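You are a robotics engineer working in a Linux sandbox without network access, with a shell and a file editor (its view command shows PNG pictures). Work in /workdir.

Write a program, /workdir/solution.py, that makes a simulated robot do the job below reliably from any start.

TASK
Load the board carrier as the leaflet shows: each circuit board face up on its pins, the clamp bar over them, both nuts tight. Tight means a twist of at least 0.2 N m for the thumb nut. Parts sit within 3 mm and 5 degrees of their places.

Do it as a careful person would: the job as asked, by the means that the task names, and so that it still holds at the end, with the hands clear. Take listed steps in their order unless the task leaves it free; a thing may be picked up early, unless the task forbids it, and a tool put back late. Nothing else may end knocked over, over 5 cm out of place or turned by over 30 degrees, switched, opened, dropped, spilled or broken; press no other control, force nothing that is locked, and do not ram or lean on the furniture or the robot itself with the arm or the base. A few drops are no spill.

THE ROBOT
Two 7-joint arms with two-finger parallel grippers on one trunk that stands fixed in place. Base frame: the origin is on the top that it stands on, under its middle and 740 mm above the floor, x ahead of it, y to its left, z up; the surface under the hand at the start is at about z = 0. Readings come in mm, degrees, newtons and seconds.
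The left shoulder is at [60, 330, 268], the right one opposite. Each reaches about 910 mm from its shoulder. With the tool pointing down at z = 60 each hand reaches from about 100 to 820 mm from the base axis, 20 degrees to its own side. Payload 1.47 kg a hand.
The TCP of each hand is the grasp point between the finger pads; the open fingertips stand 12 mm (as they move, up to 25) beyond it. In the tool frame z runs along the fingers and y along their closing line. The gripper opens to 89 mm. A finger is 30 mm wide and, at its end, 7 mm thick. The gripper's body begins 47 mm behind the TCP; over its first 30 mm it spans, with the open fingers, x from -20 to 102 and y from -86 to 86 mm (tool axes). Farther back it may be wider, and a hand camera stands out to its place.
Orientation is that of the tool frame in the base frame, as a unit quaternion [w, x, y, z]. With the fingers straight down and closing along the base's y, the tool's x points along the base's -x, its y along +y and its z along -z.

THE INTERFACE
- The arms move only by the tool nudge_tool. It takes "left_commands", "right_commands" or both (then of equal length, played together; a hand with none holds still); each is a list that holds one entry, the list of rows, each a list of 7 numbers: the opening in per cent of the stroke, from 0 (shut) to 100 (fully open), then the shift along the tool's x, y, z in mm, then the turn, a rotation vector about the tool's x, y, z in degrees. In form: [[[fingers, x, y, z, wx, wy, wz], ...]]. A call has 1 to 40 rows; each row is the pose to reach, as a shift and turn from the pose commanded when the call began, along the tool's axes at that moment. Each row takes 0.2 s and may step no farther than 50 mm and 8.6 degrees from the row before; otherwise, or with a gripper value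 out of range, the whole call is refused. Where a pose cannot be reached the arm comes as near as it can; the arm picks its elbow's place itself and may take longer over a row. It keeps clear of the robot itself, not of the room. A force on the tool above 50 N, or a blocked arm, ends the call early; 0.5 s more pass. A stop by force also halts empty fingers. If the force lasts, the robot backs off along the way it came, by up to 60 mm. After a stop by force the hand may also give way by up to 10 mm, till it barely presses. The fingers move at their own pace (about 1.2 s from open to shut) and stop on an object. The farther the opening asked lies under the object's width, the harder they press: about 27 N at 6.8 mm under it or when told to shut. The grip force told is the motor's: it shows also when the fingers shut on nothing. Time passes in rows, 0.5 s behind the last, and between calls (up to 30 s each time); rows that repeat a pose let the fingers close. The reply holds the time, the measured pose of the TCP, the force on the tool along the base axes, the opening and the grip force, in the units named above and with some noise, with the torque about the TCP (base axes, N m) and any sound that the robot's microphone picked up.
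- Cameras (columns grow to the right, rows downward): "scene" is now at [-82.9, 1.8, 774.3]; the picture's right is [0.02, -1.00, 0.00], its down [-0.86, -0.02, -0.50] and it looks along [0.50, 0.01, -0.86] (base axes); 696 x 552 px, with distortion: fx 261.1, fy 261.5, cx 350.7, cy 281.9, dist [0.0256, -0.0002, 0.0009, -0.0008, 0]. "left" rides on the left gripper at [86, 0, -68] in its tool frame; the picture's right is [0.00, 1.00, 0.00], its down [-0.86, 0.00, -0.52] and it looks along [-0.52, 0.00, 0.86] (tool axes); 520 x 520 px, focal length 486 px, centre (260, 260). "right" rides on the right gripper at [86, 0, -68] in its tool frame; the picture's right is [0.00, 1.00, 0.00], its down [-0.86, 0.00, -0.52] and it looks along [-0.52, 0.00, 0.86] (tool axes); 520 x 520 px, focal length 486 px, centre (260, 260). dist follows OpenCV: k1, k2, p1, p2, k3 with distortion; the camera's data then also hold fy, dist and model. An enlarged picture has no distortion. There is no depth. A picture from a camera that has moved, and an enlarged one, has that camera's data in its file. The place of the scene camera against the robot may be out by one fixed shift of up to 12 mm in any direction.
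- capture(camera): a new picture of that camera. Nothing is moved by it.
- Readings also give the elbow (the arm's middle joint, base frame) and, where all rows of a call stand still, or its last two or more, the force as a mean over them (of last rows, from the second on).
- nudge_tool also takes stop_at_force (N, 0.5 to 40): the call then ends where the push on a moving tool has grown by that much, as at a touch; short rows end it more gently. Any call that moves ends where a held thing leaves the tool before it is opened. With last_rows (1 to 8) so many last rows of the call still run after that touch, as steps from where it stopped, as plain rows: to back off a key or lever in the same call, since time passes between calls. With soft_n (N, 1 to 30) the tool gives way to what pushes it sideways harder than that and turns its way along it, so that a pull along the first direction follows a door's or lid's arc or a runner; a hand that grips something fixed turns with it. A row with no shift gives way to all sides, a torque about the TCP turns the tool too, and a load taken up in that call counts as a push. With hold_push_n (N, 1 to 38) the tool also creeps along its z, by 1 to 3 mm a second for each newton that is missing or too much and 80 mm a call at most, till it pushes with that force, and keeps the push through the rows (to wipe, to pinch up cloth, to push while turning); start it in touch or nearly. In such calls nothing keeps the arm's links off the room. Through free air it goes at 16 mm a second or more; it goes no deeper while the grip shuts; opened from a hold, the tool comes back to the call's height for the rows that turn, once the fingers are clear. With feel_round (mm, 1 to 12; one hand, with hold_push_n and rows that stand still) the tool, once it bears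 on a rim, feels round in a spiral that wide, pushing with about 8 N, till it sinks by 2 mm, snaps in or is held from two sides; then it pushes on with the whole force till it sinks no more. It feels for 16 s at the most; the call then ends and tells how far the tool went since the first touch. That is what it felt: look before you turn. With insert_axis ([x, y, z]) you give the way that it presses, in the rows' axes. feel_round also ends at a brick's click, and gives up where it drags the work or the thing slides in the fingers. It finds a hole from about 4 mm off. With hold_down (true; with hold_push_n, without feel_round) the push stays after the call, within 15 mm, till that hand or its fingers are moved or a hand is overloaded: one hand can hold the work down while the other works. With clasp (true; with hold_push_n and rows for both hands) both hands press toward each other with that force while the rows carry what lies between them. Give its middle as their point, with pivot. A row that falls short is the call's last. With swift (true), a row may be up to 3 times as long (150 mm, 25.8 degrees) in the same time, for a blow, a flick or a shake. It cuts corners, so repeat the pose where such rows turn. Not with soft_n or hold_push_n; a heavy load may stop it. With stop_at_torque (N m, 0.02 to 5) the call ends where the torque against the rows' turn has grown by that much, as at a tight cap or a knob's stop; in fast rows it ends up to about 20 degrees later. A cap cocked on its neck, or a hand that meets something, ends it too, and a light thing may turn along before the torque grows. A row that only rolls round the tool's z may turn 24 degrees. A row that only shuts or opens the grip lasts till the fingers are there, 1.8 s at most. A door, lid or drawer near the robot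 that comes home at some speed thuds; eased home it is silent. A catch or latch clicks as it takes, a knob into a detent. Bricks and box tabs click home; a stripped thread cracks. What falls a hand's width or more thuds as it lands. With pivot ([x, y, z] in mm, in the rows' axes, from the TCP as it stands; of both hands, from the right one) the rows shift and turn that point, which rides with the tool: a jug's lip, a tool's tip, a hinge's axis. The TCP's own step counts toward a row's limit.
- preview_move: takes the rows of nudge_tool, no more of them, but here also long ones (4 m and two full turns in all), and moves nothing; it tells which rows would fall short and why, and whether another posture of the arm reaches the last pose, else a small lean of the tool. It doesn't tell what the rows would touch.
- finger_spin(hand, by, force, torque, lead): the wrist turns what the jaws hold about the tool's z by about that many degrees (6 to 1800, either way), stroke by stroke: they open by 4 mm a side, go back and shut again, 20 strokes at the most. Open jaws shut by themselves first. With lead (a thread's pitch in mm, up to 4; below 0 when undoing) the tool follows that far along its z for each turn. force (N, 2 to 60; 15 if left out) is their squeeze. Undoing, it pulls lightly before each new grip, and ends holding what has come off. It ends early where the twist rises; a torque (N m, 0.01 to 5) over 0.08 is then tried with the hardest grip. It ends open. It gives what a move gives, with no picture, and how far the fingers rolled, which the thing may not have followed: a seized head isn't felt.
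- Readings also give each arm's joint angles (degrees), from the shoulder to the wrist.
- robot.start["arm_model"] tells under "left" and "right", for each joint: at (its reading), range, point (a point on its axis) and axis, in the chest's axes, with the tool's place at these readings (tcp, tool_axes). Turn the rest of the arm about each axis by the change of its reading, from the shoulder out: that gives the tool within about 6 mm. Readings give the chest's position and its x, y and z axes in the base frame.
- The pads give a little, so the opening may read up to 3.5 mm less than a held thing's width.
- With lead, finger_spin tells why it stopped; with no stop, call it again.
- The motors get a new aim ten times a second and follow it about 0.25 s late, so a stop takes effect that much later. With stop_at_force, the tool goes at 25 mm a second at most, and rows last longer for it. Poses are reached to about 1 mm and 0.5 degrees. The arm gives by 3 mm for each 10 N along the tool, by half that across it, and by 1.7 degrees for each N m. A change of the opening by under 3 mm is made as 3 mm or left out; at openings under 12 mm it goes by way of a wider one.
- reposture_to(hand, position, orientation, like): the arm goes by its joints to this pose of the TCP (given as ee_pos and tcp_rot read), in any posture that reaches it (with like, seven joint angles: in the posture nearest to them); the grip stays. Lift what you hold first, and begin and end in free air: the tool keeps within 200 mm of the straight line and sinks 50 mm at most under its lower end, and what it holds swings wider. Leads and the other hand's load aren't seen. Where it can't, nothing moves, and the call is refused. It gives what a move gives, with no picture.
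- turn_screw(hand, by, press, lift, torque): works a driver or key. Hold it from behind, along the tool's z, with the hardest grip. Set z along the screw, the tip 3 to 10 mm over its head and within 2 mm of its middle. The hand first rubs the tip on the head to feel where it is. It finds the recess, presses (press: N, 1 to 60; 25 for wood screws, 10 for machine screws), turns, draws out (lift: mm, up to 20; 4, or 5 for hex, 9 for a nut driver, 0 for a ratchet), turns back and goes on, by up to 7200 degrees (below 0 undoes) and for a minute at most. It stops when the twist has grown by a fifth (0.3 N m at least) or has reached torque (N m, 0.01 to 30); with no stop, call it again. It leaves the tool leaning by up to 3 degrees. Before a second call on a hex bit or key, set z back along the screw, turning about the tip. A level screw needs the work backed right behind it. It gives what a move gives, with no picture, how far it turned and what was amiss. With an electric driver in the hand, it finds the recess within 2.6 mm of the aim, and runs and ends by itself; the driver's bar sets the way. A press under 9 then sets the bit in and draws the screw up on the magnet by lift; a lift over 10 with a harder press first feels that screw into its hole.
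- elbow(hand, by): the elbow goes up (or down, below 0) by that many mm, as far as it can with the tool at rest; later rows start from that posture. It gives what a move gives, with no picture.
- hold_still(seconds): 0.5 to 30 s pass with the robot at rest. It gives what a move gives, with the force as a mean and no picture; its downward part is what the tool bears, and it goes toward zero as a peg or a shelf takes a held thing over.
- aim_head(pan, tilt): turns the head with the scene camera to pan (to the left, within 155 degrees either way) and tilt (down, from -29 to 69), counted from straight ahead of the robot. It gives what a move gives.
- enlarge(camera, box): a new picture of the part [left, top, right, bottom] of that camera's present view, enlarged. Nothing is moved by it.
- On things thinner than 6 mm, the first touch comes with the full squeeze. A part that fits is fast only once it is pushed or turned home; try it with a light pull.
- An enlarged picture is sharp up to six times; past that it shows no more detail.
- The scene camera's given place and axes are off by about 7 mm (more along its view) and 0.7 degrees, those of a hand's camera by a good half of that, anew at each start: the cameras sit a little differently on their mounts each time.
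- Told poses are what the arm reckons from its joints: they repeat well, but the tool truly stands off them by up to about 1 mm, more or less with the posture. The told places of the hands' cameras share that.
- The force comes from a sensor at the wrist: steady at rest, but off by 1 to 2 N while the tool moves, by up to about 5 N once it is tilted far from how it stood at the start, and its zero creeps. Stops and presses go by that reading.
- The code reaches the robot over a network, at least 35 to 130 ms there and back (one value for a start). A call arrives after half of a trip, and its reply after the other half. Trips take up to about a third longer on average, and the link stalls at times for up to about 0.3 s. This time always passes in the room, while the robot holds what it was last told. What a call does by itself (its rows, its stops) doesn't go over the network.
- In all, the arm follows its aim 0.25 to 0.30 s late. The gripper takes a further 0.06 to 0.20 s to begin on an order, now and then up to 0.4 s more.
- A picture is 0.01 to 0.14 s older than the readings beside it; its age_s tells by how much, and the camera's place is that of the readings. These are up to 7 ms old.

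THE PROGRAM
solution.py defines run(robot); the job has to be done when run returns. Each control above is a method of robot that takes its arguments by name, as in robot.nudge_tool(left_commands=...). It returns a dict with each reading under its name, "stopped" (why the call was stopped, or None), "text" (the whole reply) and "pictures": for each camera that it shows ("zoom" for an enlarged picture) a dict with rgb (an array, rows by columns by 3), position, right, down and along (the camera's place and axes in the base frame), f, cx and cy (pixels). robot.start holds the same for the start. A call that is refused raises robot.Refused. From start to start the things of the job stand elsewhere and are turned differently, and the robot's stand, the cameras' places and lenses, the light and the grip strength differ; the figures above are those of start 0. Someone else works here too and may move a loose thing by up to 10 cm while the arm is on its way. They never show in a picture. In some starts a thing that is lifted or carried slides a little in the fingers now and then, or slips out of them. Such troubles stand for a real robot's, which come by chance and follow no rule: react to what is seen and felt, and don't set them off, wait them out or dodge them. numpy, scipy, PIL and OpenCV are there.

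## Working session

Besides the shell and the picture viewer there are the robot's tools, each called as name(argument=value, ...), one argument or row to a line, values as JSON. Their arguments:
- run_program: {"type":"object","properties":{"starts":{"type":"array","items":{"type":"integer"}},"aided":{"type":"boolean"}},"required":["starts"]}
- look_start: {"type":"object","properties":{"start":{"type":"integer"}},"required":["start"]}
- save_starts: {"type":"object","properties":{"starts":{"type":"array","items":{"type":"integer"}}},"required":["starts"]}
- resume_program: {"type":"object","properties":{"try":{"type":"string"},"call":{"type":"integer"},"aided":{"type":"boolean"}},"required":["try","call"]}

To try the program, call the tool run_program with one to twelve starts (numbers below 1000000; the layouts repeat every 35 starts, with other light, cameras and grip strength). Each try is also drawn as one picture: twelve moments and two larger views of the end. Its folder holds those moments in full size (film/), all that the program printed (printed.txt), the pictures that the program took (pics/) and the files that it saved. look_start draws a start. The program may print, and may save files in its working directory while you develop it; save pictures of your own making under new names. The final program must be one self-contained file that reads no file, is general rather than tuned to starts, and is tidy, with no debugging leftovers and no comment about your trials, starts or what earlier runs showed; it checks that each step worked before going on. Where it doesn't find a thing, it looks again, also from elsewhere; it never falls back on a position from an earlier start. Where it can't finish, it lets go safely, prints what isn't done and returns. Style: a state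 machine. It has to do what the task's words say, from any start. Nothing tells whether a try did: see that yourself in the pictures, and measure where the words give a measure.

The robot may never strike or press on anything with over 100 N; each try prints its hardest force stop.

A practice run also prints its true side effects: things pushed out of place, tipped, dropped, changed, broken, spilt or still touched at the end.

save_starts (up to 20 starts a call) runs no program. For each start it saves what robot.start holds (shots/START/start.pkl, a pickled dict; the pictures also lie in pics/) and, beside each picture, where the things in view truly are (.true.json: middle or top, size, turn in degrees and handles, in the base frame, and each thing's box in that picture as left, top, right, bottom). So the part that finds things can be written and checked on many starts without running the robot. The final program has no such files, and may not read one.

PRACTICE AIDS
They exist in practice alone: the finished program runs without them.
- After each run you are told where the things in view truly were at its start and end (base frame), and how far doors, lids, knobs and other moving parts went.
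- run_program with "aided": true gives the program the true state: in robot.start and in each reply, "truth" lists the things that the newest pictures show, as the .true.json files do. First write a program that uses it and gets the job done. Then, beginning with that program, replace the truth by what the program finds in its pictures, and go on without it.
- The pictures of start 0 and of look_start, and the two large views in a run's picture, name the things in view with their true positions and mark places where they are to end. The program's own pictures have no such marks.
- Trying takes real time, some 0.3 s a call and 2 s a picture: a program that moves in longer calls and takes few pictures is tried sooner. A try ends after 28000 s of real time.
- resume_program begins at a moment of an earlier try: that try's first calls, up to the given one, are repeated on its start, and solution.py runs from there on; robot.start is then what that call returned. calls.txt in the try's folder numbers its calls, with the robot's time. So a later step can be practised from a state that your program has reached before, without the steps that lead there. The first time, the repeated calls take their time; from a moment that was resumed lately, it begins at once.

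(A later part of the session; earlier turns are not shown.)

```bash
cd /workdir && sed -n 1,330p dev/p4.py
```

```text
# ---------------------------------------------------------------- the job

@dataclass
class Handling:
    width: float        # between the fingers
    depth: float        # of the fingertips under the thing's top
    floor: float        # the deepest that the corner of a leaning fingertip may go
    yaws: tuple         # of the hand against the thing
    tops: tuple         # heights at which its top may be found, the usual one first
    entry: float        # how far over its seat it meets the pins or studs
    aside: float        # how far along the tool's x the camera looks at it from
    lying: np.ndarray   # the spread of a fit when it lies free
    gripped: np.ndarray  # and when it is between the fingers
    good: float         # the score from which it is believed to be seen
    fair: float         # and from which it is believed to be still there


BAR_TOP = PAD_TOP + BOARD_THICK + BAR_THICK
HANDLING = {
    **{kind: Handling(wide, 7.5, 10, (90, -90), (REST_TOP + BOARD_THICK, BOARD_THICK, PIN_TOP),
                      PIN_TOP - PAD_TOP, 0, ANYHOW, np.array([0.7, 20, 8, 12, 4, 1.5]), 0.85, 0.55)
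       for kind, (wide, _) in BOARD_SIZES.items()},
    'bar': Handling(28, 9, 9, (0, 180), (BAR_THICK, BAR_TOP), STUD_TOP - BAR_TOP + BAR_THICK, 110,
                    np.array([20, 20, 8, 0.1, 3, 20]), np.array([0.01, 20, 8, 0.1, 12, 20]), 0.78, 0.7),
    'nut': Handling(26, 11.5, 15, tuple(range(0, 360, 30)), (NUT_TALL, NUT_TALL + BAR_TOP),
                    STUD_TOP - BAR_TOP, 0, np.array([20, 20, 8, 0.1, 0.1, 20]), ANYHOW, 0.62, 0.52)}
LOOK_HEIGHT = 60.0
SAFE_HEIGHT = 110.0
SEATED = 2.8                # how far over its seat a part may stop
FEELS = [(0, 0, 0), (0, 0.7, 0), (0, -0.7, 0), (0.7, 0, 0), (-0.7, 0, 0), (0, 0, 0.3), (0, 0, -0.3),
         (1.6, 0, 0), (-1.6, 0, 0), (0, 1.6, 0), (0, -1.6, 0)]     # shifts and turns to try where it catches
PITCH = 1.0
SNUG, TIGHT = 0.1, 0.42     # N m
PATIENCE = 7                # setbacks in a row
MOST_TIME = 1300.0


@dataclass(eq=False)
class Part:
    name: str
    kind: str
    seat: np.ndarray            # in the carrier's frame
    side: int = 0               # where it waits: 1 on the left, -1 on the right
    place: np.ndarray = None    # where it was last known to be
    seen: bool = False
    done: bool = False
    tight: bool = False

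    @property
    def shape(self):
        return SHAPES[self.kind]

    @property
    def handling(self):
        return HANDLING[self.kind]

    def grip(self, yaw, lean):
        """The tool's pose, in the part's frame, when it holds the part."""
        depth = min(self.handling.depth, self.handling.floor - 15 * abs(np.sin(np.radians(lean))))
        return (pose_at(z=-depth, yaw=yaw) @ FINGERS_DOWN @ turned([0, lean, 0])
                @ pose_at(z=-tip_reach(self.handling.width)))

    def load(self, in_hand):
        """Balls round the part, in the tool's frame."""
        wide, long, _ = self.shape.size
        places = np.unique([(t * max(wide - long, 0) / 2, 0, -5) for t in np.linspace(-1, 1, 9)], axis=0)
        return np.c_[carry(in_hand, places), np.full(len(places), np.hypot(min(wide, long), long) / 2)]

    def alike(self, pose):
        """This pose, and the others in which the part looks the same."""
        return [pose @ pose_at(yaw=yaw) for yaw in np.arange(0, 360, self.shape.period or 30)]

    def off(self, pose, other):
        """By how many mm and degrees two poses of the part differ."""
        step = min((as_step(inverse(other) @ each) for each in self.alike(pose)), key=lambda s: abs(s[5]))
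        return np.linalg.norm(step[:3]), np.linalg.norm(step[3:] if self.shape.period else step[3:5])


def visit(pose, aside):
    """The tool's poses for work at a pose: where it looks from, the pose itself, and its way out."""
    return [pose @ pose_at(aside, 0, -LOOK_HEIGHT), pose, pose @ pose_at(z=-LOOK_HEIGHT)]


class State(Enum):
    SURVEY = auto()
    CALIBRATE = auto()
    LOCATE = auto()
    CHOOSE = auto()
    HUNT = auto()
    APPROACH = auto()
    GRASP = auto()
    CARRY = auto()
    INSERT = auto()
    STAGE = auto()
    WIND = auto()
    VERIFY = auto()
    RECOVER = auto()
    PUT_BACK = auto()
    FINISH = auto()


class Job:
    """The state machine. Each state is the method of its name, and gives the next state."""

    def __init__(self, robot):
        self.rig = Rig(robot)
        self.arms = list(self.rig.arms.values())
        self.parts = [Part(f'{kind} board on pad {index + 1}', kind, pad_seat(index), side)
                      for index, (kind, _, _, side) in enumerate(PADS)]
        self.parts += [Part('clamp bar', 'bar', BAR_SEAT), Part('first nut', 'nut', nut_seat(-1)),
                       Part('second nut', 'nut', nut_seat(1))]
        self.boards, self.bar, self.nuts = self.parts[:-3], self.parts[-3], self.parts[-2:]
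        self.part = self.arm = self.grip = self.in_hand = self.carrier = self.scene_error = None
        self.scene, self.scene_is_fresh = [], False
        self.misses = []        # kinds and places where a close look found no such part
        self.tried = []         # the arms and grips that the part has been gone for with, and where
        self.setbacks = 0
        self.free_twist = 0.0   # what the torque sensor reads with open fingers

    def run(self, state=State.SURVEY):
        while state is not State.FINISH and self.rig.readings['clock'] < MOST_TIME:
            dbg('state', state, self)
            try:
                state = getattr(self, state.name.lower())()
            except Setback as setback:
                print(f'{state.name.lower()}: {setback}')
                self.setbacks += 1
                state = State.RECOVER if self.setbacks <= PATIENCE else State.FINISH
        dbg('state', State.FINISH, self)
        self.finish()

    def seat(self, part):
        return self.carrier @ part.seat

    def carrier_shape(self):
        return carrier_shape([i for i, board in enumerate(self.boards) if board.done])

    # ------------------------------------------------------------ finding

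    def photograph(self):
        """The scene camera's whole view, and the bench in three enlarged pieces."""
        whole = View(self.rig.picture('scene'))
        views = [whole]
        for y in (-330, 40, 410):
            pixels = whole.project(np.array([(x, y + dy, 0) for x in (60, 700) for dy in (-210, 210)]))
            box = np.r_[np.maximum(pixels.min(0), 0), np.minimum(pixels.max(0), whole.clear.shape[::-1])]
            views.append(View(self.rig.picture('scene', box)))
        for view in views:
            view.camera = view.told @ (np.eye(4) if self.scene_error is None else self.scene_error)
            dbg('view', 'scene', view)
        return views

    def survey(self):
        """Clear the view and find the carrier."""
        calibrated, room, left = self.scene_error is not None, self.rig.room, self.rig.arms['left']
        if not calibrated:
            room.cabinet = max(room.cabinet, (left.balls(left.posture) @ (0, 1, 0, 1)).max() + 15)
        for arm in self.arms:
            arm.park()
        if not calibrated:
            self.rig.call('aim_head', pan=room.pan, tilt=60 + 4 * (self.setbacks % 3))
        self.scene, self.scene_is_fresh = self.photograph(), True
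        shape, views = self.carrier_shape(), self.scene[1:]
        found = [fit(shape, self.carrier, views, RESTING, 6.0)] if calibrated else []
        if not found or found[0].score < 0.8:
            found += search(shape, views, (120, 560, -280, 380), PLATE_TOP, RESTING if calibrated else SCENE)
        best = max(found, key=lambda sighting: sighting.score, default=None)
        dbg('fit', 'carrier', shape, best, self.scene[2])
        if best is None or best.score < 0.65:
            raise Setback("the carrier isn't seen")
        self.carrier = level(best.pose, PLATE_TOP) if calibrated else best.pose
        if calibrated:
            return State.LOCATE
        return State.SURVEY if self.turn_post_away() else State.CALIBRATE

    def turn_post_away(self):
        """Choose another pan if the post's bracket would be in the way of turning a nut."""
        room = self.rig.room
        studs = np.array([(*self.seat(nut)[:2, 3], 97, 0) for nut in self.nuts])
        pan = next((pan for pan in (room.pan, 20, -20, 35, -35) if gaps(studs, room.post(pan)) > 54), room.pan)
        changed, room.pan = pan != room.pan, pan
        return changed

    def map_room(self):
        room, edge = self.rig.room, find_bench_edge(self.scene[0])
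        leaflet = find_leaflet(self.scene[0], (420, 640, -300, 320))
        room.cabinet = 480.0 if edge is None else edge
        room.leaflet = room.leaflet if leaflet is None else leaflet
        dbg('print', 'room', room.cabinet, room.leaflet is not None and as_step(level(room.leaflet, 0)))

    def calibrate(self):
        """Learn how the three cameras sit, from their views of the empty carrier."""
        self.map_room()
        seen, self.carrier = self.carrier, level(self.carrier, PLATE_TOP)
        for arm in self.arms[::-1]:
            self.arm = arm
            self.calibrate_hand()
        self.scene_error = inverse(self.scene[0].told) @ self.carrier @ inverse(seen) @ self.scene[0].camera
        dbg('print', 'scene error', as_step(self.scene_error))
        for view in self.scene:
            view.camera = view.told @ self.scene_error
        self.map_room()
        for part in self.parts:
            part.place = pose_at(y=400 * part.side) @ self.seat(part)
        self.setbacks = 0
        return State.LOCATE

    def calibrate_hand(self):
        arm, plans = self.arm, []
        for yaw in range(0, 360, 20):
            pose = pose_at(*self.carrier[:2, 3], 165 + 10 * self.setbacks, yaw) @ FINGERS_DOWN @ pose_at(x=70)
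            plans += filter(None, [arm.plan([pose], STROKE)])
        plans = sorted((plan for plan in plans if plan.cost < 4), key=lambda plan: plan.posture[6])
        if len(plans) < 5:
            raise Setback(f"the {arm.side} hand can't get round the carrier")
        views, arm.mount = [], np.eye(4)
        for index in np.linspace(0, len(plans) - 1, 4).round().astype(int):
            arm.travel(plans[index])
            views.append(arm.look())
        shape = self.carrier_shape()
        found = search(shape, views[:1], around(self.carrier, 50), PLATE_TOP, RESTING, 1,
                       yaw_of(self.carrier) + np.arange(-4, 5))
        sighting, mount = calibrate(shape, level(found[0].pose if found else self.carrier, PLATE_TOP), views,
                                    np.array([30, 30, 0.05, 0.01, 0.01, 20]),
                                    np.array([4, 4, 4, 0.4, 0.4, 0.4]), np.array([0.15] * 3 + [0.03] * 3))
        dbg('fit', 'carrier', shape, sighting, views[0])
        dbg('print', 'mount', arm.side, as_step(mount))
        if sighting.score < 0.75:
            raise Setback(f"the {arm.side} camera can't be calibrated")
        arm.mount, self.carrier = mount, sighting.pose

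    def bench(self):
        """The region in which the parts may lie."""
        cabinet = self.rig.room.cabinet
        return 70, 700, max(cabinet - BENCH_WIDE, -580), min(cabinet, 660)

    def locate(self):
        """Check the boards that are in, and find the loose parts, in the scene camera's views."""
        views = self.scene[1:]
        for board in self.boards:
            if board.done and not self.bar.done:
                sighting = fit(board.shape, self.seat(board), views, LEVEL, 4.0)
                dbg('print', 'review', board.name, sighting.score, sighting.seen, board.off(sighting.pose, self.seat(board)))
                board.done = sighting.score > 0.7 and board.off(sighting.pose, self.seat(board))[0] < 2.5
        if self.rig.room.leaflet is not None:
            for view in views:
                view.hide(carry(self.rig.room.leaflet, LEAFLET.corners() + (0, LEAFLET_LONG / 2, 0)))
        loose = [part for part in self.parts if not part.done]
        found = [(sighting, kind) for kind in SHAPES if any(part.kind == kind for part in loose)
                 for sighting in search(SHAPES[kind], views, self.bench(), HANDLING[kind].tops[0], RESTING, 6)]
        dbg('print', 'found', [(k[:3], *np.round(as_step(s.pose)[[0, 1, 5]]).astype(int).tolist(), round(float(s.score), 2)) for s, k in found if s.score > 0.8])
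        known = [(part.kind, self.seat(part)) for part in self.parts if part.done] + self.misses
        poses = {kind: [] for kind in SHAPES}
        for sighting, kind in sorted(found, key=lambda pair: -pair[0].score):
            rivals = [place for other, place in known if (other == 'bar') == (kind == 'bar')]
            if sighting.score > 0.85 and sighting.seen > 0.5 and all(apart(sighting.pose, r) > 24 for r in rivals):
                poses[kind].append(sighting.pose)
                known.append((kind, sighting.pose))
        for kind in {part.kind for part in loose}:
            parts = [part for part in loose if part.kind == kind]
            distances = np.array([[apart(part.place, pose) for pose in poses[kind]] for part in parts])
            pairs = dict(zip(*linear_sum_assignment(distances)))
            for index, part in enumerate(parts):
                part.seen = index in pairs
                part.place = poses[kind][pairs[index]] if part.seen else part.place
        return State.CHOOSE

    def sight(self, view, near, radius):
        """The pose of the part in a hand's view, within a radius of a pose; None if it isn't there."""
        part, handling = self.part, self.part.handling
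        others = [self.seat(other) if other.done else other.place for other in self.parts
                  if other.kind == part.kind and other is not part and (other.done or other.seen)]
        found = [fit(part.shape, part.place, [view], handling.lying, reach) for reach in (2.5, 9.0)]
        if max(sighting.score for sighting in found) < 0.95:
            for top in handling.tops:
                found += search(part.shape, [view], around(near, radius), top, handling.lying)
        dbg('fit', part.kind, part.shape, max(found, key=lambda s: s.score * (s.seen > 0.45)), view)
        found = [s for s in found if s.seen > 0.45 and tilt_of(s.pose) < 30
                 and s.score > (handling.fair if part.seen and max(part.off(s.pose, near)) < 5 else handling.good)
                 and -3 < s.pose[2, 3] < 70 and all(apart(s.pose, other) > 12 for other in others)]
        if not found:
            return None
        pose = max(found, key=lambda sighting: sighting.score).pose
        if tilt_of(pose) > 3:
            return pose
        top = next((top for top in handling.tops if abs(top - pose[2, 3]) < 2), pose[2, 3])
        pose = fit(part.shape, level(pose, top), [view], LEVEL, 1.8).pose
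        return level(pose, top)

    def hunt(self):
        """Look for the part with the hands' cameras, first where it was, then all over the bench."""
        _, _, right, left = self.bench()
        spots = [pose_at(x, y) for x in (170, 370, 570) for y in np.linspace(right + 100, left - 100, 6)]
        for spot in [self.part.place] + sorted(spots, key=lambda spot: apart(spot, self.part.place)):
            looks = [(arm.plan([pose_at(*spot[:2, 3], 210, yaw + 20 * self.setbacks) @ FINGERS_DOWN
                                @ pose_at(x=80)], STROKE), arm) for arm in self.arms for yaw in range(0, 360, 45)]
            looks = [(plan.cost + apart(spot, arm.base) / 100, plan, arm) for plan, arm in looks if plan]
            if not looks:
                continue
            _, plan, self.arm = min(looks, key=lambda look: look[0])
            self.arm.set_opening(STROKE)
            self.arm.travel(plan)
            pose = self.sight(self.arm.look(), spot, 150)
            if pose is not None:
                self.part.place, self.part.seen, self.misses = pose, True, []
                return State.APPROACH
        raise Setback(f"the {self.part.name} isn't seen anywhere")

    # ------------------------------------------------------------ taking

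    def choose(self):
        waiting = [part for part in self.parts if not part.done] + [nut for nut in self.nuts if not nut.tight]
        if not waiting:
            return State.FINISH
        self.part = waiting[0]
        if self.part is self.bar and not self.scene_is_fresh:
            return State.SURVEY
        if self.part.done:
            self.part.place = self.seat(self.part)
        return State.APPROACH if self.part.seen else State.HUNT

    def on_stud(self, pose):
        return (self.part.kind == 'nut' and apart(pose, self.seat(self.part)) < 9
                and tilt_of(pose) < 10 and BAR_TOP + 12 < pose[2, 3] < STUD_TOP + 25)

    def stroke_cost(self, arm, posture):
        """What it costs that a nut can't be turned far from this posture."""
        return -arm.free_roll(1, self.part.handling.width + 9, posture) / 100
```

```bash
cd /workdir && sed -n 330,640p dev/p4.py
```

```text
        return -arm.free_roll(1, self.part.handling.width + 9, posture) / 100

    def plan_delivery(self, arm, grip, goal, near):
        """The best plan for bringing the part, held thus, over a goal, and the pose it would get there."""
        choices, load = [], self.part.load(inverse(grip))
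        for pose in self.part.alike(goal):
            plan = arm.plan(visit(pose @ grip, -30), self.part.handling.width + 9, load, near)
            if plan:
                plan.cost += abs(plan.posture[6] - near[6]) / 200
                plan.cost += self.stroke_cost(arm, plan.posture) if self.on_stud(goal) else 0
                choices.append((plan, pose))
        return min(choices, key=lambda choice: choice[0].cost, default=(None, None))

    def staging_place(self):
        return raised(self.seat(self.bar), NUT_TALL)

    def plan_pick(self):
        """Which arm takes the part, with what grip and from what posture. Upright if it can be."""
        part, handling, choices = self.part, self.part.handling, []
        tried = [way for way, place in self.tried if apart(place, part.place) < 8]
        for leans in ([0], [15, -15], [28, -28]):
            for arm, yaw, lean in product(self.arms, handling.yaws, leans):
                grip = part.grip(yaw, lean)
                grasp = part.place @ grip
                plan = arm.plan(visit(grasp, handling.aside), handling.width + 18)
                if plan is None:
                    continue
                if self.on_stud(part.place):
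                    onward = Plan(self.stroke_cost(arm, plan.posture), plan.posture)
                else:
                    goal = self.staging_place() if lean and part.kind == 'nut' else self.seat(part)
                    onward = self.plan_delivery(arm, grip, goal, plan.posture)[0]
                if onward:
                    effort = apart(grasp, arm.base) / 300 + 0.3 * (arm is not self.arm) + abs(lean) / 4
                    effort += 8 * tried.count((arm.side, yaw, lean))
                    choices.append((plan.cost + onward.cost + effort, (arm.side, yaw, lean), plan))
            choices.sort(key=lambda choice: choice[0])
            if choices and (choices[0][0] < 10 or self.on_stud(part.place)):
                break
            if part.kind == 'nut' and any(plan.cost < 8 for _, _, plan in choices):
                break
        if not choices:
            raise Setback(f'the {part.name} is out of reach')
        dbg('print', 'pick', [(round(float(c[0]), 1), *c[1]) for c in choices[:4]])
        return choices[0][1:]

    def approach(self):
        """Go over the part and take a close look."""
        part = self.part
        if len(self.tried) > 2 * PATIENCE:
            return State.FINISH
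        (side, yaw, lean), plan = self.plan_pick()
        self.arm, self.grip = self.rig.arms[side], part.grip(yaw, lean)
        self.tried.append(((side, yaw, lean), part.place))
        self.arm.set_opening(part.handling.width + 18)
        self.arm.travel(plan)
        view, expected = self.arm.look(), part.place
        pose = self.sight(view, expected, 25)
        if pose is None:
            self.misses.append((part.kind, expected))
            raise Setback(f"the {part.name} isn't where it was")
        if not part.shape.period:
            pose = pose_at(*pose[:3, 3], yaw_of(expected))
        part.place = min(part.alike(pose), key=lambda each: abs(wrap(yaw_of(each) - yaw_of(expected))))
        if part.kind != 'nut' and part.off(pose, self.seat(part))[0] < 5 and self.is_seated(view):
            return State.VERIFY
        return State.GRASP if max(part.off(pose, expected)) < 20 else State.APPROACH

    def grasp(self):
        arm, part, handling = self.arm, self.part, self.part.handling
        grasp = part.place @ self.grip
        arm.glide(grasp @ pose_at(z=-24))
        if arm.move(grasp, 3, stop_at_force=4):
            # A fingertip has touched. Leave the room that the tips need as they close.
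            arm.glide(arm.aim @ pose_at(z=tip_reach(arm.opening) - tip_reach(handling.width) - 0.2))
        view = arm.look()
        sighting = fit(part.shape, part.place, [view], handling.lying, 4.0)
        dbg('fit', 'between', part.shape, sighting, view)
        if sighting.score < handling.fair or part.off(sighting.pose, part.place)[0] > 4:
            raise Setback(f'the {part.name} has been moved')
        self.in_hand = inverse(arm.pose) @ part.place
        self.in_hand[1, 3] = 0
        if self.in_hand[2, 3] > tip_reach(handling.width) + 0.5:
            raise Setback(f"the fingers can't get down beside the {part.name}")
        self.squeeze()
        if self.on_stud(part.place):
            return State.WIND
        arm.load = part.load(self.in_hand)
        if arm.move(raised(arm.aim, 12), 5, stop_at_force=7):
            arm.load = arm.load[:0]
            raise Setback(f"the {part.name} doesn't come free")
        arm.glide(arm.aim @ pose_at(z=12 - LOOK_HEIGHT), 12)
        return State.STAGE if part.kind == 'nut' and tilt_of(self.in_hand) > 3 else State.CARRY

    def is_gripped(self):
        return abs(self.arm.opening - self.part.handling.width) < 4

    def squeeze(self):
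        self.free_twist = self.arm.reading('ft_torque')[2]
        self.arm.set_opening(self.part.handling.width - 9)
        if not self.is_gripped():
            raise Setback(f"the {self.part.name} isn't between the fingers")

    def let_go(self):
        self.arm.set_opening(self.part.handling.width + 9)
        self.arm.load = self.arm.load[:0]
        self.arm.glide(self.arm.aim @ pose_at(z=-LOOK_HEIGHT))

    # ------------------------------------------------------------ fitting

    def bring(self, goal):
        """Carry the part over a goal. Gives the pose that it is to get there."""
        plan, pose = self.plan_delivery(self.arm, inverse(self.in_hand), goal, self.arm.posture)
        if plan is None:
            raise Setback(f"the {self.part.name} can't be brought to its place")
        self.arm.travel(plan)
        return pose

    def lower(self, goal, entry):
        """Lower the held part to a goal till it touches. Gives how far over the goal it stays."""
        target = goal @ inverse(self.in_hand)
        self.arm.glide(raised(target, entry + 4))
        self.arm.move(raised(target, -2.5), 1.5, stop_at_force=5)
        if not self.is_gripped():
            raise Setback(f'the {self.part.name} has slipped out')
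        height = (self.arm.pose @ self.in_hand)[2, 3] - goal[2, 3]
        dbg('print', 'height', height)
        return height

    def measure_hold(self, view):
        """See how the part now sits in the fingers."""
        part, held = self.part, None
        for slide, reach in product([0] if part.kind == 'bar' else [0, 5, -5, 10, -10], (1.8, 4.0, 9.0)):
            start = self.arm.pose @ pose_at(x=slide) @ self.in_hand
            sighting = fit(part.shape, start, [view], part.handling.gripped, reach)
            if held is None or sighting.score > held.score + 0.04:
                held = sighting
        dbg('fit', 'held', part.shape, held, view)
        dbg('print', 'slid', as_step(inverse(self.arm.pose @ self.in_hand) @ held.pose))
        if held.score < part.handling.fair or not self.is_gripped():
            raise Setback(f"the {part.name} isn't seen in the hand")
        self.in_hand = inverse(self.arm.pose) @ held.pose
        view.hide(carry(held.pose, part.shape.corners(2)))

    def measure_carrier(self, view):
        sighting = fit(self.carrier_shape(), self.carrier, [view], RESTING, 6.0)
        dbg('fit', 'carrier', self.carrier_shape(), sighting, view)
        if sighting.score < 0.55:
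            raise Setback("the carrier isn't where it was")
        self.carrier = level(sighting.pose, sighting.pose[2, 3])

    def carry(self):
        self.bring(self.seat(self.part))
        return State.INSERT

    def insert(self):
        arm, part = self.arm, self.part
        view = arm.look()
        self.measure_hold(view)
        self.measure_carrier(view)
        if part.kind == 'nut' and (tilt_of(self.in_hand) > 4 or abs(self.in_hand[0, 3]) > 2):
            return State.STAGE
        heading = yaw_of(arm.pose @ self.in_hand)
        seat = min(part.alike(self.seat(part)), key=lambda pose: abs(wrap(yaw_of(pose) - heading)))
        height = self.lower(seat, part.handling.entry)
        if part.kind == 'nut':
            if not 1.5 < height < part.handling.entry + 2.5:
                raise Setback(f"the {part.name} doesn't find its stud")
            arm.move(raised(arm.aim, -0.8))
            part.place, arm.load = raised(seat, height), arm.load[:0]
            return State.WIND
        if height > SEATED:
            self.measure_hold(arm.look())
            height = (arm.pose @ self.in_hand)[2, 3] - seat[2, 3]
        for x, y, yaw in FEELS:
            if height > SEATED:
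                height = self.lower(seat @ pose_at(x, y, 0, yaw), height - 2)
        if height > SEATED:
            raise Setback(f"the {part.name} doesn't go down")
        self.let_go()
        part.place = seat
        return State.VERIFY

    def set_down(self, goal):
        pose = self.bring(goal)
        self.lower(pose, 8)
        self.let_go()
        self.part.place = pose

    def stage(self):
        """Set a nut that is held askew down on the bar, to take it again upright."""
        self.set_down(self.staging_place())
        return State.APPROACH

    def is_seated(self, view):
        part = self.part
        sighting = fit(part.shape, part.place, [view], part.handling.lying, 6.0)
        if sighting.score > part.handling.fair:
            view = copy(view)
            view.clear = view.clear.copy()
            view.hide(carry(sighting.pose, part.shape.corners(2)))
        self.measure_carrier(view)
        distance, angle = part.off(sighting.pose, self.seat(part))
        dbg('fit', 'placed', part.shape, sighting, view)
        dbg('print', 'placed', distance, angle, sighting.pose[2, 3] - self.seat(part)[2, 3])
        return (sighting.score > part.handling.fair and angle < 3.5
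                and distance < (3.5 if part.kind == 'nut' else 2.5))

    def verify(self):
        self.scene_is_fresh = False
        if not self.is_seated(self.arm.look()):
            self.part.tight = False
            raise Setback(f"the {self.part.name} isn't in its seat")
        self.part.done, self.setbacks, self.misses, self.tried = True, 0, [], []
        return State.CHOOSE

    # ------------------------------------------------------------ the nuts

    def regrip(self):
        """Open, roll back as far as there is room, and take the nut again."""
        arm, opening = self.arm, self.part.handling.width + 9
        arm.set_opening(opening)
        back = arm.free_roll(-1, opening, arm.posture)
        if back < 10 or arm.roll(-back)[1]:
            raise Setback(f'there is no room to turn the {self.part.name}')
        self.squeeze()

    def screw(self, limit, target):
        """Turn the nut on, by `limit` degrees at most, till its twist reaches the target.

        Strokes are long while it runs free and short once it bears. Gives the angle and the twist.
        """
        arm, gone, twist, bearing_till = self.arm, 0.0, 0.0, 25.0 * self.part.done
        while gone < limit - 1 and twist < target:
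            room = min(arm.free_roll(1, self.part.handling.width + 9, arm.posture), limit - gone)
            if room < min(15, limit - gone):
                self.regrip()
                continue
            if gone < bearing_till:
                angle, stopped = arm.roll(min(room, 6), PITCH)
            else:
                angle, stopped = arm.roll(room, PITCH, stop_at_torque=SNUG)
            if not self.is_gripped():
                raise Setback(f'the {self.part.name} has left the fingers')
            gone += max(angle, 1)
            twist = arm.reading('ft_torque')[2] - self.free_twist
            if stopped or twist > SNUG / 2:
                bearing_till = gone + 25
        return gone, twist

    def wind(self):
        """Start the first nut, run the second one down, then tighten the two in turn."""
        nut, other = self.part, self.nuts[self.part is self.nuts[0]]
        turns_left = (nut.place[2, 3] - self.seat(nut)[2, 3]) / PITCH
        if not other.done:
            # A nut that is run down alone levers the bar off the other stud.
            self.screw(360 * min(4.5, turns_left - 1.5), SNUG)
        else:
            target = TIGHT if nut.done else SNUG
            gone, twist = self.screw(360 * (turns_left + 3), target)
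            dbg('print', 'wound', gone, twist)
            if twist < target:
                raise Setback(f"the {nut.name} doesn't get tight")
            nut.tight, other.tight = nut.done, other.tight and gone < 45
        nut.place = self.arm.pose @ self.in_hand
        self.let_go()
        return State.VERIFY

    # ------------------------------------------------------------ when something goes wrong

    def is_carrying(self):
        return self.arm is not None and len(self.arm.load) > 0 and self.is_gripped()

    def withdraw(self):
        """Take the hand up, open unless it still carries the part."""
        arm = self.arm
        if not self.is_carrying():
            if len(arm.load):
                self.part.place = level(arm.pose @ self.in_hand, self.part.handling.tops[0])
                arm.load = arm.load[:0]
            if self.part and arm.opening < self.part.handling.width + 7:
                arm.set_opening(self.part.handling.width + 9)
        arm.rise(SAFE_HEIGHT)

    def recover(self):
        if self.arm:
            self.withdraw()
        if self.is_carrying():
            return State.CARRY if self.setbacks % 2 else State.PUT_BACK
        return State.SURVEY

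    def put_back(self):
        self.set_down(self.part.place)
        return State.SURVEY

    def finish(self):
        """Set down what is still held, take the hands away and tell what isn't done."""
        steps = [self.withdraw] if self.arm else []
        steps += [self.put_back] if self.is_carrying() else []
        for step in steps + [arm.park for arm in self.arms]:
            try:
                step()
            except Setback as setback:
                print(f'finish: {setback}')
        undone = [f"the {part.name} isn't in place" for part in self.parts if not part.done]
        undone += [f"the {nut.name} isn't tight" for nut in self.nuts if nut.done and not nut.tight]
        print('Not done: ' + '; '.join(undone) if undone else 'The carrier is loaded.')


def run(robot):
    Job(robot).run()
```

```bash
cd /workdir && cat dev/dbg.py; cat dev/build.py; cat dev/resume.py; cat dev/off.py; cat dev/load.py; cat dev/sum.sh; cat dev/x8.py; ls dev runs
```

```text
# dev only
import pickle as _pickle
_n = [0]
np.set_printoptions(precision=2, suppress=True, linewidth=200)
_log = open('log.txt', 'w')
def _p(*a):
    print(*a, file=_log, flush=True)
_print = print
def print(*a, **k):
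    if not k:
        _print(*a, file=_log, flush=True)
    _print(*a, **k)
def dbg(what, *a):
    if what == 'print':
        _p('  ', *a)
    elif what == 'state':
        _p('STATE', a[0].name, a[1].part.name if a[1].part else '', 't=%.0f' % a[1].rig.readings['clock'], 'call', getattr(a[1].rig, '_calls', 0))
        if not hasattr(a[1].rig, '_calls'):
            rig = a[1].rig; rig._calls = 0; old = rig.call
            def call(control, **k):
                r = old(control, **k); rig._calls += 1
                if (r.get('stopped') and 'changed by as much' not in r['stopped']) or 'sound' in r.get('text', '').lower() or 'heard' in r.get('text', '').lower():
                    _p('   TEXT', control, [l for l in r['text'].split('\n') if not l.startswith(('left_', 'right_', 'chest', 'head', 'clock', 'left joints', 'right joints'))])
                return r
            rig.call = call
        try:
            j = a[1]
            _pickle.dump({k: v for k, v in j.__dict__.items() if k not in ('rig', 'scene', 'arm', 'arms', 'boards', 'bar', 'nuts')} | dict(
                readings={k: v for k, v in j.rig.readings.items() if k not in ('pictures', 'truth')}, state=a[0].name, arm=j.arm and j.arm.side, room=j.rig.room.__dict__,
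                arms={s: {k: v for k, v in m.__dict__.items() if k not in ("rig", "chain")} for s, m in j.rig.arms.items()},
                model={s: m.chain.__dict__ for s, m in j.rig.arms.items()},
                parts=[dict(p.__dict__) for p in j.parts], part=j.part and [p is j.part for p in j.parts].index(True)),
                open('job%03d.pkl' % j.rig._calls, 'wb'))
        except Exception as e:
            _p('no dump', e)
    elif what == 'go':
        arm, q, pose, r = a
        _p('   go', arm.side, pose[:3, 3].round(), 'q', q.round(), 'dq', np.abs(arm.posture - q).max().round(1), 'err', as_step(inverse(pose) @ arm.pose), r['stopped'] or '')
    elif what == 'move':
        arm, t, r = a
        _p('   move', t[:3, 3].round(1), 'err', np.r_[arm.pose[:3, 3] - t[:3, 3], as_step(inverse(t) @ arm.pose)[3:]], 'F', arm.reading('ft_force'), 'T', arm.reading('ft_torque'), 'o', arm.opening, (r['stopped'] or '')[:70], '' if r['stopped'] or np.linalg.norm(arm.pose[:3, 3] - t[:3, 3]) < 4 else [l for l in r['text'].split('\n') if not l.startswith(('left_', 'right_', 'chest', 'head', 'clock', 'left joints', 'right joints'))])
    elif what == 'roll':
        arm, ang, r = a
        _p('   roll %.0f' % ang, arm.pose[:3, 3], 'tilt %.2f' % tilt_of(arm.pose), 'o', arm.opening, arm.reading('grip_force'), 'F', arm.reading('ft_force'), 'T', arm.reading('ft_torque'), 'q', arm.posture.round(), (r['stopped'] or '')[:120])
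    elif what == 'grip':
        arm, o, r = a
        _p('   grip', o, '->', arm.opening, arm.reading('grip_force'), 'F', arm.reading('ft_force'), r['stopped'] or '')
    elif what == 'view':
        _n[0] += 1
        v = a[1]; v.name = 'v%03d_%s' % (_n[0], a[0])
        _pickle.dump(dict(picture=v.picture, camera=v.camera, clear=np.packbits(v.clear)), open(v.name + '.pkl', 'wb'))
    elif what == 'fit':
        name, shape, s, v = a
        if s is None: return
        _p('   fit', name, v.name, s.pose[:3, 3], 'yaw %.2f tilt %.2f score %.2f seen %.2f' % (yaw_of(s.pose), tilt_of(s.pose), s.score, s.seen))
        im = np.asarray(v.picture['rgb']).copy(); im[v.clear == 0] = im[v.clear == 0] // 2 + np.array([0, 30, 60], np.uint8)
        im = cv2.resize(im, None, fx=1.5, fy=1.5)
        pts, _, off, found = v.match(shape.edges, s.pose, 0.7)
        for p, o, f in zip(v.project(pts), off, found):
            cv2.circle(im, tuple(int(x) for x in ((p + 0.5) * 1.5 - 0.5) * 8), 10, (0, 255, 0) if f and abs(o) < 1.5 else (0, 120, 255), -1, cv2.LINE_AA, 3)
        cv2.imwrite('%s_%s.jpg' % (v.name, name), im[..., ::-1])
_view_init = View.__init__
def _init(self, picture, *a, **k):
    _view_init(self, picture, *a, **k); self.picture = picture; self.name = 'v'
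View.__init__ = _init
import sys,glob
final='final' in sys.argv
s=''.join(open(f).read() for f in sorted(glob.glob('/workdir/dev/p[0-9].py')))
if final: s=''.join(l for l in s.splitlines(True) if not l.strip().startswith('dbg('))
else: s+=open('/workdir/dev/dbg.py').read()
for f in sys.argv[1:]:
    if f.endswith('.py'): s+='\n'+open(f).read()
open('/workdir/solution.py','w').write(s)
compile(s,'solution.py','exec'); print(len(s.splitlines()),'lines')
"""python dev/resume.py RUN CALL [STATE] -> dev/_resume.py to be appended by build.py"""
import sys,base64,zlib
run,call=sys.argv[1],int(sys.argv[2])
blob=base64.b64encode(zlib.compress(open(f'/workdir/runs/{run}/job{call:03d}.pkl','rb').read())).decode()
state=sys.argv[3] if len(sys.argv)>3 else None
open('/workdir/dev/_resume.py','w').write(f'''
def restore(robot):
    import base64,zlib
    d=_pickle.loads(zlib.decompress(base64.b64decode("{blob}")))
    def chain_init(self,model,chest): self.__dict__.update(model)
    Chain.__init__=chain_init
    start=dict(robot.start)
    if 'left_ee_pos' not in start: start=dict(robot.hold_still(seconds=0.5))
    start['arm_model']=d.pop('model'); start.setdefault('chest position',[0,0,268])
    start.setdefault('pictures',{{}})
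    class Wrap:
        Refused=robot.Refused
        def __getattr__(s,k): return getattr(robot,k)
    w=Wrap(); w.start=start
    job=Job(w)
    job.rig.room.__dict__.update(d.pop('room'))
    for s,m in d.pop('arms').items(): job.rig.arms[s].__dict__.update(m)
    for p,q in zip(job.parts,d.pop('parts')): p.__dict__.update(q)
    i=d.pop('part'); job.part=None if i is None else job.parts[i]
    a=d.pop('arm'); job.arm=a and job.rig.arms[a]
    d.pop('readings',None); state=d.pop('state'); job.__dict__.update(d)
    return job,State[{state!r} or state]
def run(robot):
    job,state=restore(robot); job.run(state)
''')
import sys; sys.path.insert(0,'/workdir/dev')
import load
from load import *
import __main__
for _k in ('Part','Room','Sighting','Plan'): setattr(__main__,_k,getattr(load,_k))
class Fake:
    class Refused(Exception): pass
def restore(run,call,start=0,q=None):
    d=pk(f'/workdir/runs/{run}/job{call:03d}.pkl')
    f=Fake(); f.start=dict(pk(f'/workdir/shots/{start}/start.pkl'))
    job=Job(f); job.rig.room.__dict__.update(d.pop('room'))
    for s,m in d.pop('model').items(): job.rig.arms[s].chain.__dict__.update(m)
    for s,m in d.pop('arms').items(): job.rig.arms[s].__dict__.update(m)
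    for p,x in zip(job.parts,d.pop('parts')): p.__dict__.update(x)
    i=d.pop('part'); job.part=None if i is None else job.parts[i]
    a=d.pop('arm'); job.arm=a and job.rig.arms[a]
    r=d.pop('readings',None)
    d.pop('state'); job.__dict__.update(d)
    if r: job.rig.readings=r
    else:
        for s,arm in job.rig.arms.items():
            qq=(q or {}).get(s,PARKED); pose=arm.chain.forward(np.array([qq],float))[0][0]
            f.start[s+'_joint angles']=list(qq); f.start[s+'_ee_pos']=list(pose[:3,3]); f.start[s+'_tcp_rot']=list(np.roll(Rotation.from_matrix(pose[:3,:3]).as_quat(),1)); f.start[s+'_opening']=arm.fingers*.89
    return job
import os,pickle,json,time,glob
here=os.path.dirname(os.path.abspath(__file__))
def dbg(*a,**k): pass
for _f in sorted(glob.glob(here+'/p[0-9].py')):
    exec(compile(open(_f).read(),_f,'exec'))
def pk(f): return pickle.load(open(f,'rb'))
def truth(s): return json.load(open(f'/workdir/shots/{s}/pics/000_scene.true.json'))['things']
np.set_printoptions(precision=2,suppress=True,linewidth=150)
def loadview(f):
    d=pk(f); v=View(d['picture']); v.camera=d['camera']; v.picture=d['picture']
    v.clear=np.unpackbits(d['clear'])[:v.clear.size].reshape(v.clear.shape).copy(); return v
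def overlay(shape,pose,v,scale=1.5):
    im=np.asarray(v.picture['rgb']).copy(); im[v.clear==0]=im[v.clear==0]//2+np.array([0,30,60],np.uint8)
    im=cv2.resize(im,None,fx=scale,fy=scale)
    pts,_,off,found=v.match(shape.edges,pose,0.7)
    for p,o,f in zip(v.project(pts),off,found):
        cv2.circle(im,tuple(int(x) for x in ((p+0.5)*scale-0.5)*8),10,(0,255,0) if f and abs(o)<1.5 else (0,120,255),-1,cv2.LINE_AA,3)
    return im[...,::-1]
#!/bin/bash
# short digest of a run's log
for R in "$@"; do echo "=== $R $(grep -c . $R/log.txt) lines"; 
grep -v "^   \(roll\|grip\|move\|go\|fit\|slid\|review\|pick\|placed\|found\|height\|mount\|scene\|room\)\|^STATE" $R/log.txt | cut -c1-170 | sed 's/  */ /g'
echo -n "heights: "; grep "^   height" $R/log.txt | awk '{printf "%.1f ",$2}'; echo
echo -n "min scores: "; grep "^   fit" $R/log.txt | sed 's/.*fit \([a-z]*\) .*score \([0-9.]*\).*/\1 \2/' | awk '{if(!($1 in m)||$2<m[$1])m[$1]=$2} END{for(k in m)printf "%s %s, ",k,m[k]}'; echo
done
# practice: drop every part once on its way, see how it lands and whether it is taken up again
def run(robot):
    job=Job(robot); rng=np.random.default_rng(int(abs(robot.start['left_ee_pos'][0])*1000)); dropped=set()
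    old=job.carry
    def truth(tag):
        r=job.rig.call('capture',camera='scene')
        t=r.get('truth') or []
        if isinstance(t,dict): t=t.get('scene',t); t=t.get('things',t) if isinstance(t,dict) else t
        for x in t:
            if x['name'] not in('leaflet','board rest') and (x.get('tilt',0)>1 or x['foot_top_z'][0] not in (15,21,22,20) ): _p('   TRUTH',tag,x['name'],x['centre'],x.get('yaw'),x.get('tilt'),x['foot_top_z'])
    def carry():
        part,arm=job.part,job.arm
        if part.name in dropped: return old()
        dropped.add(part.name)
        way=job.seat(part)[:3,3]-arm.aim[:3,3]; way[2]=0
        t=rng.uniform(0.05,0.9); n=np.linalg.norm(way)
        try:
            arm.glide(pose_at(*(way*t))@raised(arm.aim,rng.uniform(5,40)),30)
        except Setback as e: _p(e)
        d=arm.aim[:3,:3].T@(way/n*rng.uniform(10,30))
        arm.fingers=min(100,(part.handling.width+8)/.89)
        arm.nudge([[*(d*k),0,0,0] for k in (1,2,3)]); arm.aim=arm.pose
        _p('DROPPED',part.name,arm.pose[:3,3],'t',t)
        job.just_dropped=True
        raise Setback('dropped')
    job.carry=carry
    old_loc=job.locate
    def locate():
        if getattr(job,'just_dropped',0):
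            job.just_dropped=False
            try: truth('')
            except Exception as e: _p('no truth',repr(e))
        return old_loc()
    job.locate=locate
    old_choose=job.choose
    def choose():
        if job.setbacks>=4 and job.part: _p('GIVE UP',job.part.name); job.parts.remove(job.part); job.part=None; job.setbacks=0; job.tried=[]; job.misses=[]
        if job.rig.readings['clock']>480 or all(p.done for p in job.parts if p in job.boards): return State.FINISH
        return old_choose()
    job.choose=choose
    old_hunt=job.hunt
    def hunt():
        job.setbacks=4; _p('NOT FOUND BY SCENE'); return State.CHOOSE
    job.hunt=hunt
    job.run()
dev:
_resume.py
ba.pkl
ba.py
ba2.py
build.py
dbg.py
ed.py
k0.py
kin.py
lib0.py
load.py
mont.py
off.py
ortho.py
p1.py
p2.py
p3.py
p4.py
reg.py
resume.py
sum.sh
t.py
t2.py
t_cal.py
t_dry.py
t_joint.py
t_joint2.py
t_kin.py
t_model.py
t_nut.py
t_nut2.py
t_scene.py
t_survey.py
x1.py
x2.py
x3.py
x4.py
x5.py
x6.py
x7.py
x8.py

runs:
002_start1
004_start0
005_start0
006_start0
007_start0
008_start0
009_start10
009_start16
009_start18
009_start2
009_start25
009_start26
009_start32
009_start4
009_start9
010_start0
011_start0
012_start0
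013_start0
014_start0
015_start9
016_start37
017_start37
018_start37
019_start37
019_start6
020_start37
021_start37
022_start35
022_start40
022_start41
022_start44
022_start46
022_start61
023_start0
023_start1
023_start37
023_start4
024_start101
024_start104
024_start72
024_start75
024_start77
024_start78
024_start80
024_start85
024_start88
024_start90
024_start91
024_start92
```

```bash
cd /workdir && R=runs/024_start80; grep -n "STATE" $R/log.txt | awk '{print}' | sed -n 40,80p; n=$(grep -n "STATE CARRY clamp bar" $R/log.txt | head -1 | cut -d: -f1); sed -n "$((n-14)),$((n+40))p" $R/log.txt | cut -c1-220
```

```text
219:STATE CHOOSE narrow board on pad 6 t=243 call 147
220:STATE APPROACH large board on pad 7 t=243 call 147
226:STATE GRASP large board on pad 7 t=248 call 151
233:STATE CARRY large board on pad 7 t=257 call 157
237:STATE INSERT large board on pad 7 t=262 call 160
246:STATE VERIFY large board on pad 7 t=270 call 165
250:STATE CHOOSE large board on pad 7 t=270 call 166
251:STATE APPROACH small board on pad 8 t=270 call 166
257:STATE GRASP small board on pad 8 t=279 call 170
264:STATE CARRY small board on pad 8 t=288 call 176
267:STATE INSERT small board on pad 8 t=291 call 178
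276:STATE VERIFY small board on pad 8 t=299 call 183
280:STATE CHOOSE small board on pad 8 t=299 call 184
281:STATE SURVEY clamp bar t=299 call 184
284:STATE LOCATE clamp bar t=301 call 189
294:STATE CHOOSE clamp bar t=301 call 189
295:STATE APPROACH clamp bar t=301 call 189
301:STATE GRASP clamp bar t=308 call 193
308:STATE CARRY clamp bar t=318 call 199
311:STATE INSERT clamp bar t=321 call 201
322:STATE VERIFY clamp bar t=330 call 207
327:STATE RECOVER clamp bar t=330 call 208
328:STATE SURVEY clamp bar t=330 call 208
331:STATE LOCATE clamp bar t=333 call 213
341:STATE CHOOSE clamp bar t=333 call 213
342:STATE HUNT square board on pad 4 t=333 call 213
423:STATE RECOVER square board on pad 4 t=482 call 292
424:STATE SURVEY square board on pad 4 t=482 call 292
427:STATE LOCATE square board on pad 4 t=486 call 297
436:STATE CHOOSE square board on pad 4 t=486 call 297
437:STATE HUNT square board on pad 4 t=486 call 297
519:STATE RECOVER square board on pad 4 t=635 call 377
520:STATE SURVEY square board on pad 4 t=635 call 377
523:STATE LOCATE square board on pad 4 t=640 call 382
532:STATE CHOOSE square board on pad 4 t=640 call 382
533:STATE HUNT square board on pad 4 t=640 call 382
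558:STATE APPROACH square board on pad 4 t=685 call 406
567:STATE VERIFY square board on pad 4 t=692 call 410
571:STATE CHOOSE square board on pad 4 t=692 call 411
572:STATE SURVEY clamp bar t=692 call 411
575:STATE LOCATE clamp bar t=696 call 416
STATE CHOOSE clamp bar t=301 call 189
STATE APPROACH clamp bar t=301 call 189
   pick [(3.5, 'left', 180, 0), (3.6, 'left', 0, 0), (6.1, 'right', 0, 0)]
   grip 46 -> 45.6 0.1 F [ 0.3 -0.1  0.3] 
   go left [494. 287.  88.] q [  9.   7.  -3. 135.   1.  39.  94.] dq 0.3 err [ 0.18 -0.16  0.49  0.23  0.21 -0.14] 
   move [493.9 287.2  87.6] err [ 0.14 -0.01 -0.09  0.15  0.13 -0.14] F [ 0.2 -0.1  0. ] T [ 0.01  0.03 -0.01] o 45.6  
   fit bar v049_left [490.92 176.57  11.51] yaw 88.89 tilt 0.18 score 1.00 seen 0.57
STATE GRASP clamp bar t=308 call 193
   move [490.9 176.7  51.9] err [-0.34 -0.2  -0.04 -0.   -0.16  0.03] F [ 0.2 -0.1  0.3] T [ 0.    0.03 -0.01] o 45.6  
   move [490.9 176.7  27.9] err [ 0.16 -0.5   0.06 -0.   -0.16  0.03] F [ 0.1 -0.1  0.3] T [ 0.01  0.   -0.01] o 45.6  
   fit between v050_left [490.33 176.72  11.85] yaw 88.86 tilt 0.19 score 0.98 seen 0.26
   grip 19 -> 27.9 24.7 F [-0.5  0.   0.8] 
   move [490.9 176.7  39.9] err [-0.44 -0.    0.06 -0.   -0.16  0.03] F [ 0.4  0.2 -1.3] T [-0.03  0.05 -0.02] o 27.9  
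   move [490.9 176.7  87.9] err [ 0.06 -0.   -0.04 -0.   -0.16  0.03] F [ 0.1 -0.1 -1.4] T [ 0.    0.01 -0.02] o 27.9  
STATE CARRY clamp bar t=318 call 199
   go left [243. 143. 111.] q [ 42. -32.   4. 167.   3.  45.  40.] dq 1.0 err [-0.16  0.15  0.38 -0.01 -0.18 -0.1 ] 
   move [242.6 142.7 110.7] err [ 0.33 -0.34 -0.18 -0.01 -0.18 -0.21] F [ 0.2  0.  -1.2] T [-0.01  0.03 -0.01] o 27.9  
STATE INSERT clamp bar t=321 call 201
   fit held v051_left [243.35 142.32  94.36] yaw -2.92 tilt 0.09 score 0.87 seen 0.16
   slid [ 0.   -0.06 -0.14 -0.   -0.27  0.03]
   fit carrier v051_left [271.36 140.78  10.43] yaw -3.18 tilt 0.11 score 0.84 seen 0.26
   move [270.9 140.9  72.6] err [-0.04 -0.06 -0.17 -0.01  0.09 -0.26] F [ 0.3 -0.2 -1.7] T [ 0.03  0.03 -0.01] o 27.9  
   move [270.9 140.9  47.7] err [ 0.56 -0.46  5.33  0.1  -0.14 -0.15] F [ 0.1  0.  -1.1] T [ 0.    0.02 -0.02] o 27.9 stopped in row 16 (left hand): the force on the tool changed by as muc 
   height 2.824422476516652
   fit held v052_left [271.89 140.5   36.6 ] yaw -2.97 tilt 0.65 score 0.97 seen 0.16
   slid [ 0.    0.15 -0.26 -0.    0.5   0.06]
   grip 37 -> 37.6 0.1 F [0.3 0.1 0.2] 
   move [271.4 140.8 113. ] err [-0.2   0.27 -0.2  -0.02 -0.14 -0.14] F [0.2 0.  0. ] T [ 0.    0.03 -0.02] o 37.6  
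STATE VERIFY clamp bar t=330 call 207
   fit carrier v053_left [271.82 140.64  10.26] yaw -3.18 tilt 0.07 score 0.73 seen 0.35
   fit placed v053_left [269.34 140.42  33.49] yaw -3.12 tilt 0.13 score 0.99 seen 0.56
   placed 2.518074187000302 0.1440767636124067 -0.3674430117970928
verify: the clamp bar isn't in its seat
STATE RECOVER clamp bar t=330 call 208
STATE SURVEY clamp bar t=330 call 208
   go left [493. 254. 478.] q [ 70.   0. -60.  75.   0. 105.   0.] dq 7.7 err [ 0.06  0.   -0.23 -0.13 -0.22  0.1 ] 
   fit carrier v056_scene [272.88 141.06   9.77] yaw -3.17 tilt 0.15 score 1.00 seen 1.00
STATE LOCATE clamp bar t=333 call 213
   review narrow board on pad 1 0.78125 1.0 (np.float64(0.7209200991177797), np.float64(0.03762193206843842))
   review large board on pad 2 0.7252252252252253 1.0 (np.float64(0.3197833373922391), np.float64(0.03700988462272209))
   review small board on pad 3 0.75 1.0 (np.float64(0.2713016374659297), np.float64(0.45530247750837943))
   review square board on pad 4 0.696969696969697 1.0 (np.float64(0.32779454740295944), np.float64(0.166007980332272))
   review square board on pad 5 0.8434343434343434 1.0 (np.float64(0.3978919204649928), np.float64(0.29061588677960754))
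   review narrow board on pad 6 0.864516129032258 1.0 (np.float64(0.7889902793140937), np.float64(0.4570737173579609))
   review large board on pad 7 0.8218390804597702 1.0 (np.float64(0.10853403080187196), np.float64(0.22174159792554893))
   review small board on pad 8 0.8473282442748091 1.0 (np.float64(0.3417387513784337), np.float64(0.5799213690431415))
   found [('squ', 171, 114, 176, 0.84), ('bar', 278, 145, 177, 0.82), ('nut', 461, -52, 0, 1.0), ('nut', 313, 327, 0, 1.0)]
STATE CHOOSE clamp bar t=333 call 213
STATE HUNT square board on pad 4 t=333 call 213
   grip 89.0 -> 88.8 0.1 F [ 0.1 -0.1  0.1] 
   go left [348. 244. 210.] q [ 19. -33.  -2. 150.  -1.  63. 128.] dq 0.2 err [ 0.18  0.27 -0.1  -0.07 -0.09  0.06] 
   move [347.5 243.5 210. ] err [ 0.3   0.16  0.3  -0.07 -0.09  0.06] F [ 0.1 -0.2  0.1] T [ 0.03  0.   -0.01] o 88.8  
   fit square v058_left [375.51 167.71  20.34] yaw -1.61 tilt 8.33 score 0.77 seen 1.00
   grip 89.0 -> 88.8 0.1 F [-0.1 -0.1  0.2] 
   go left [443. 180. 210.] q [ 18. -10.   3. 131.   1.  59.  -4.] dq 1.0 err [ 0.26  0.38  0.4   0.25  0.06 -0.03] 
```

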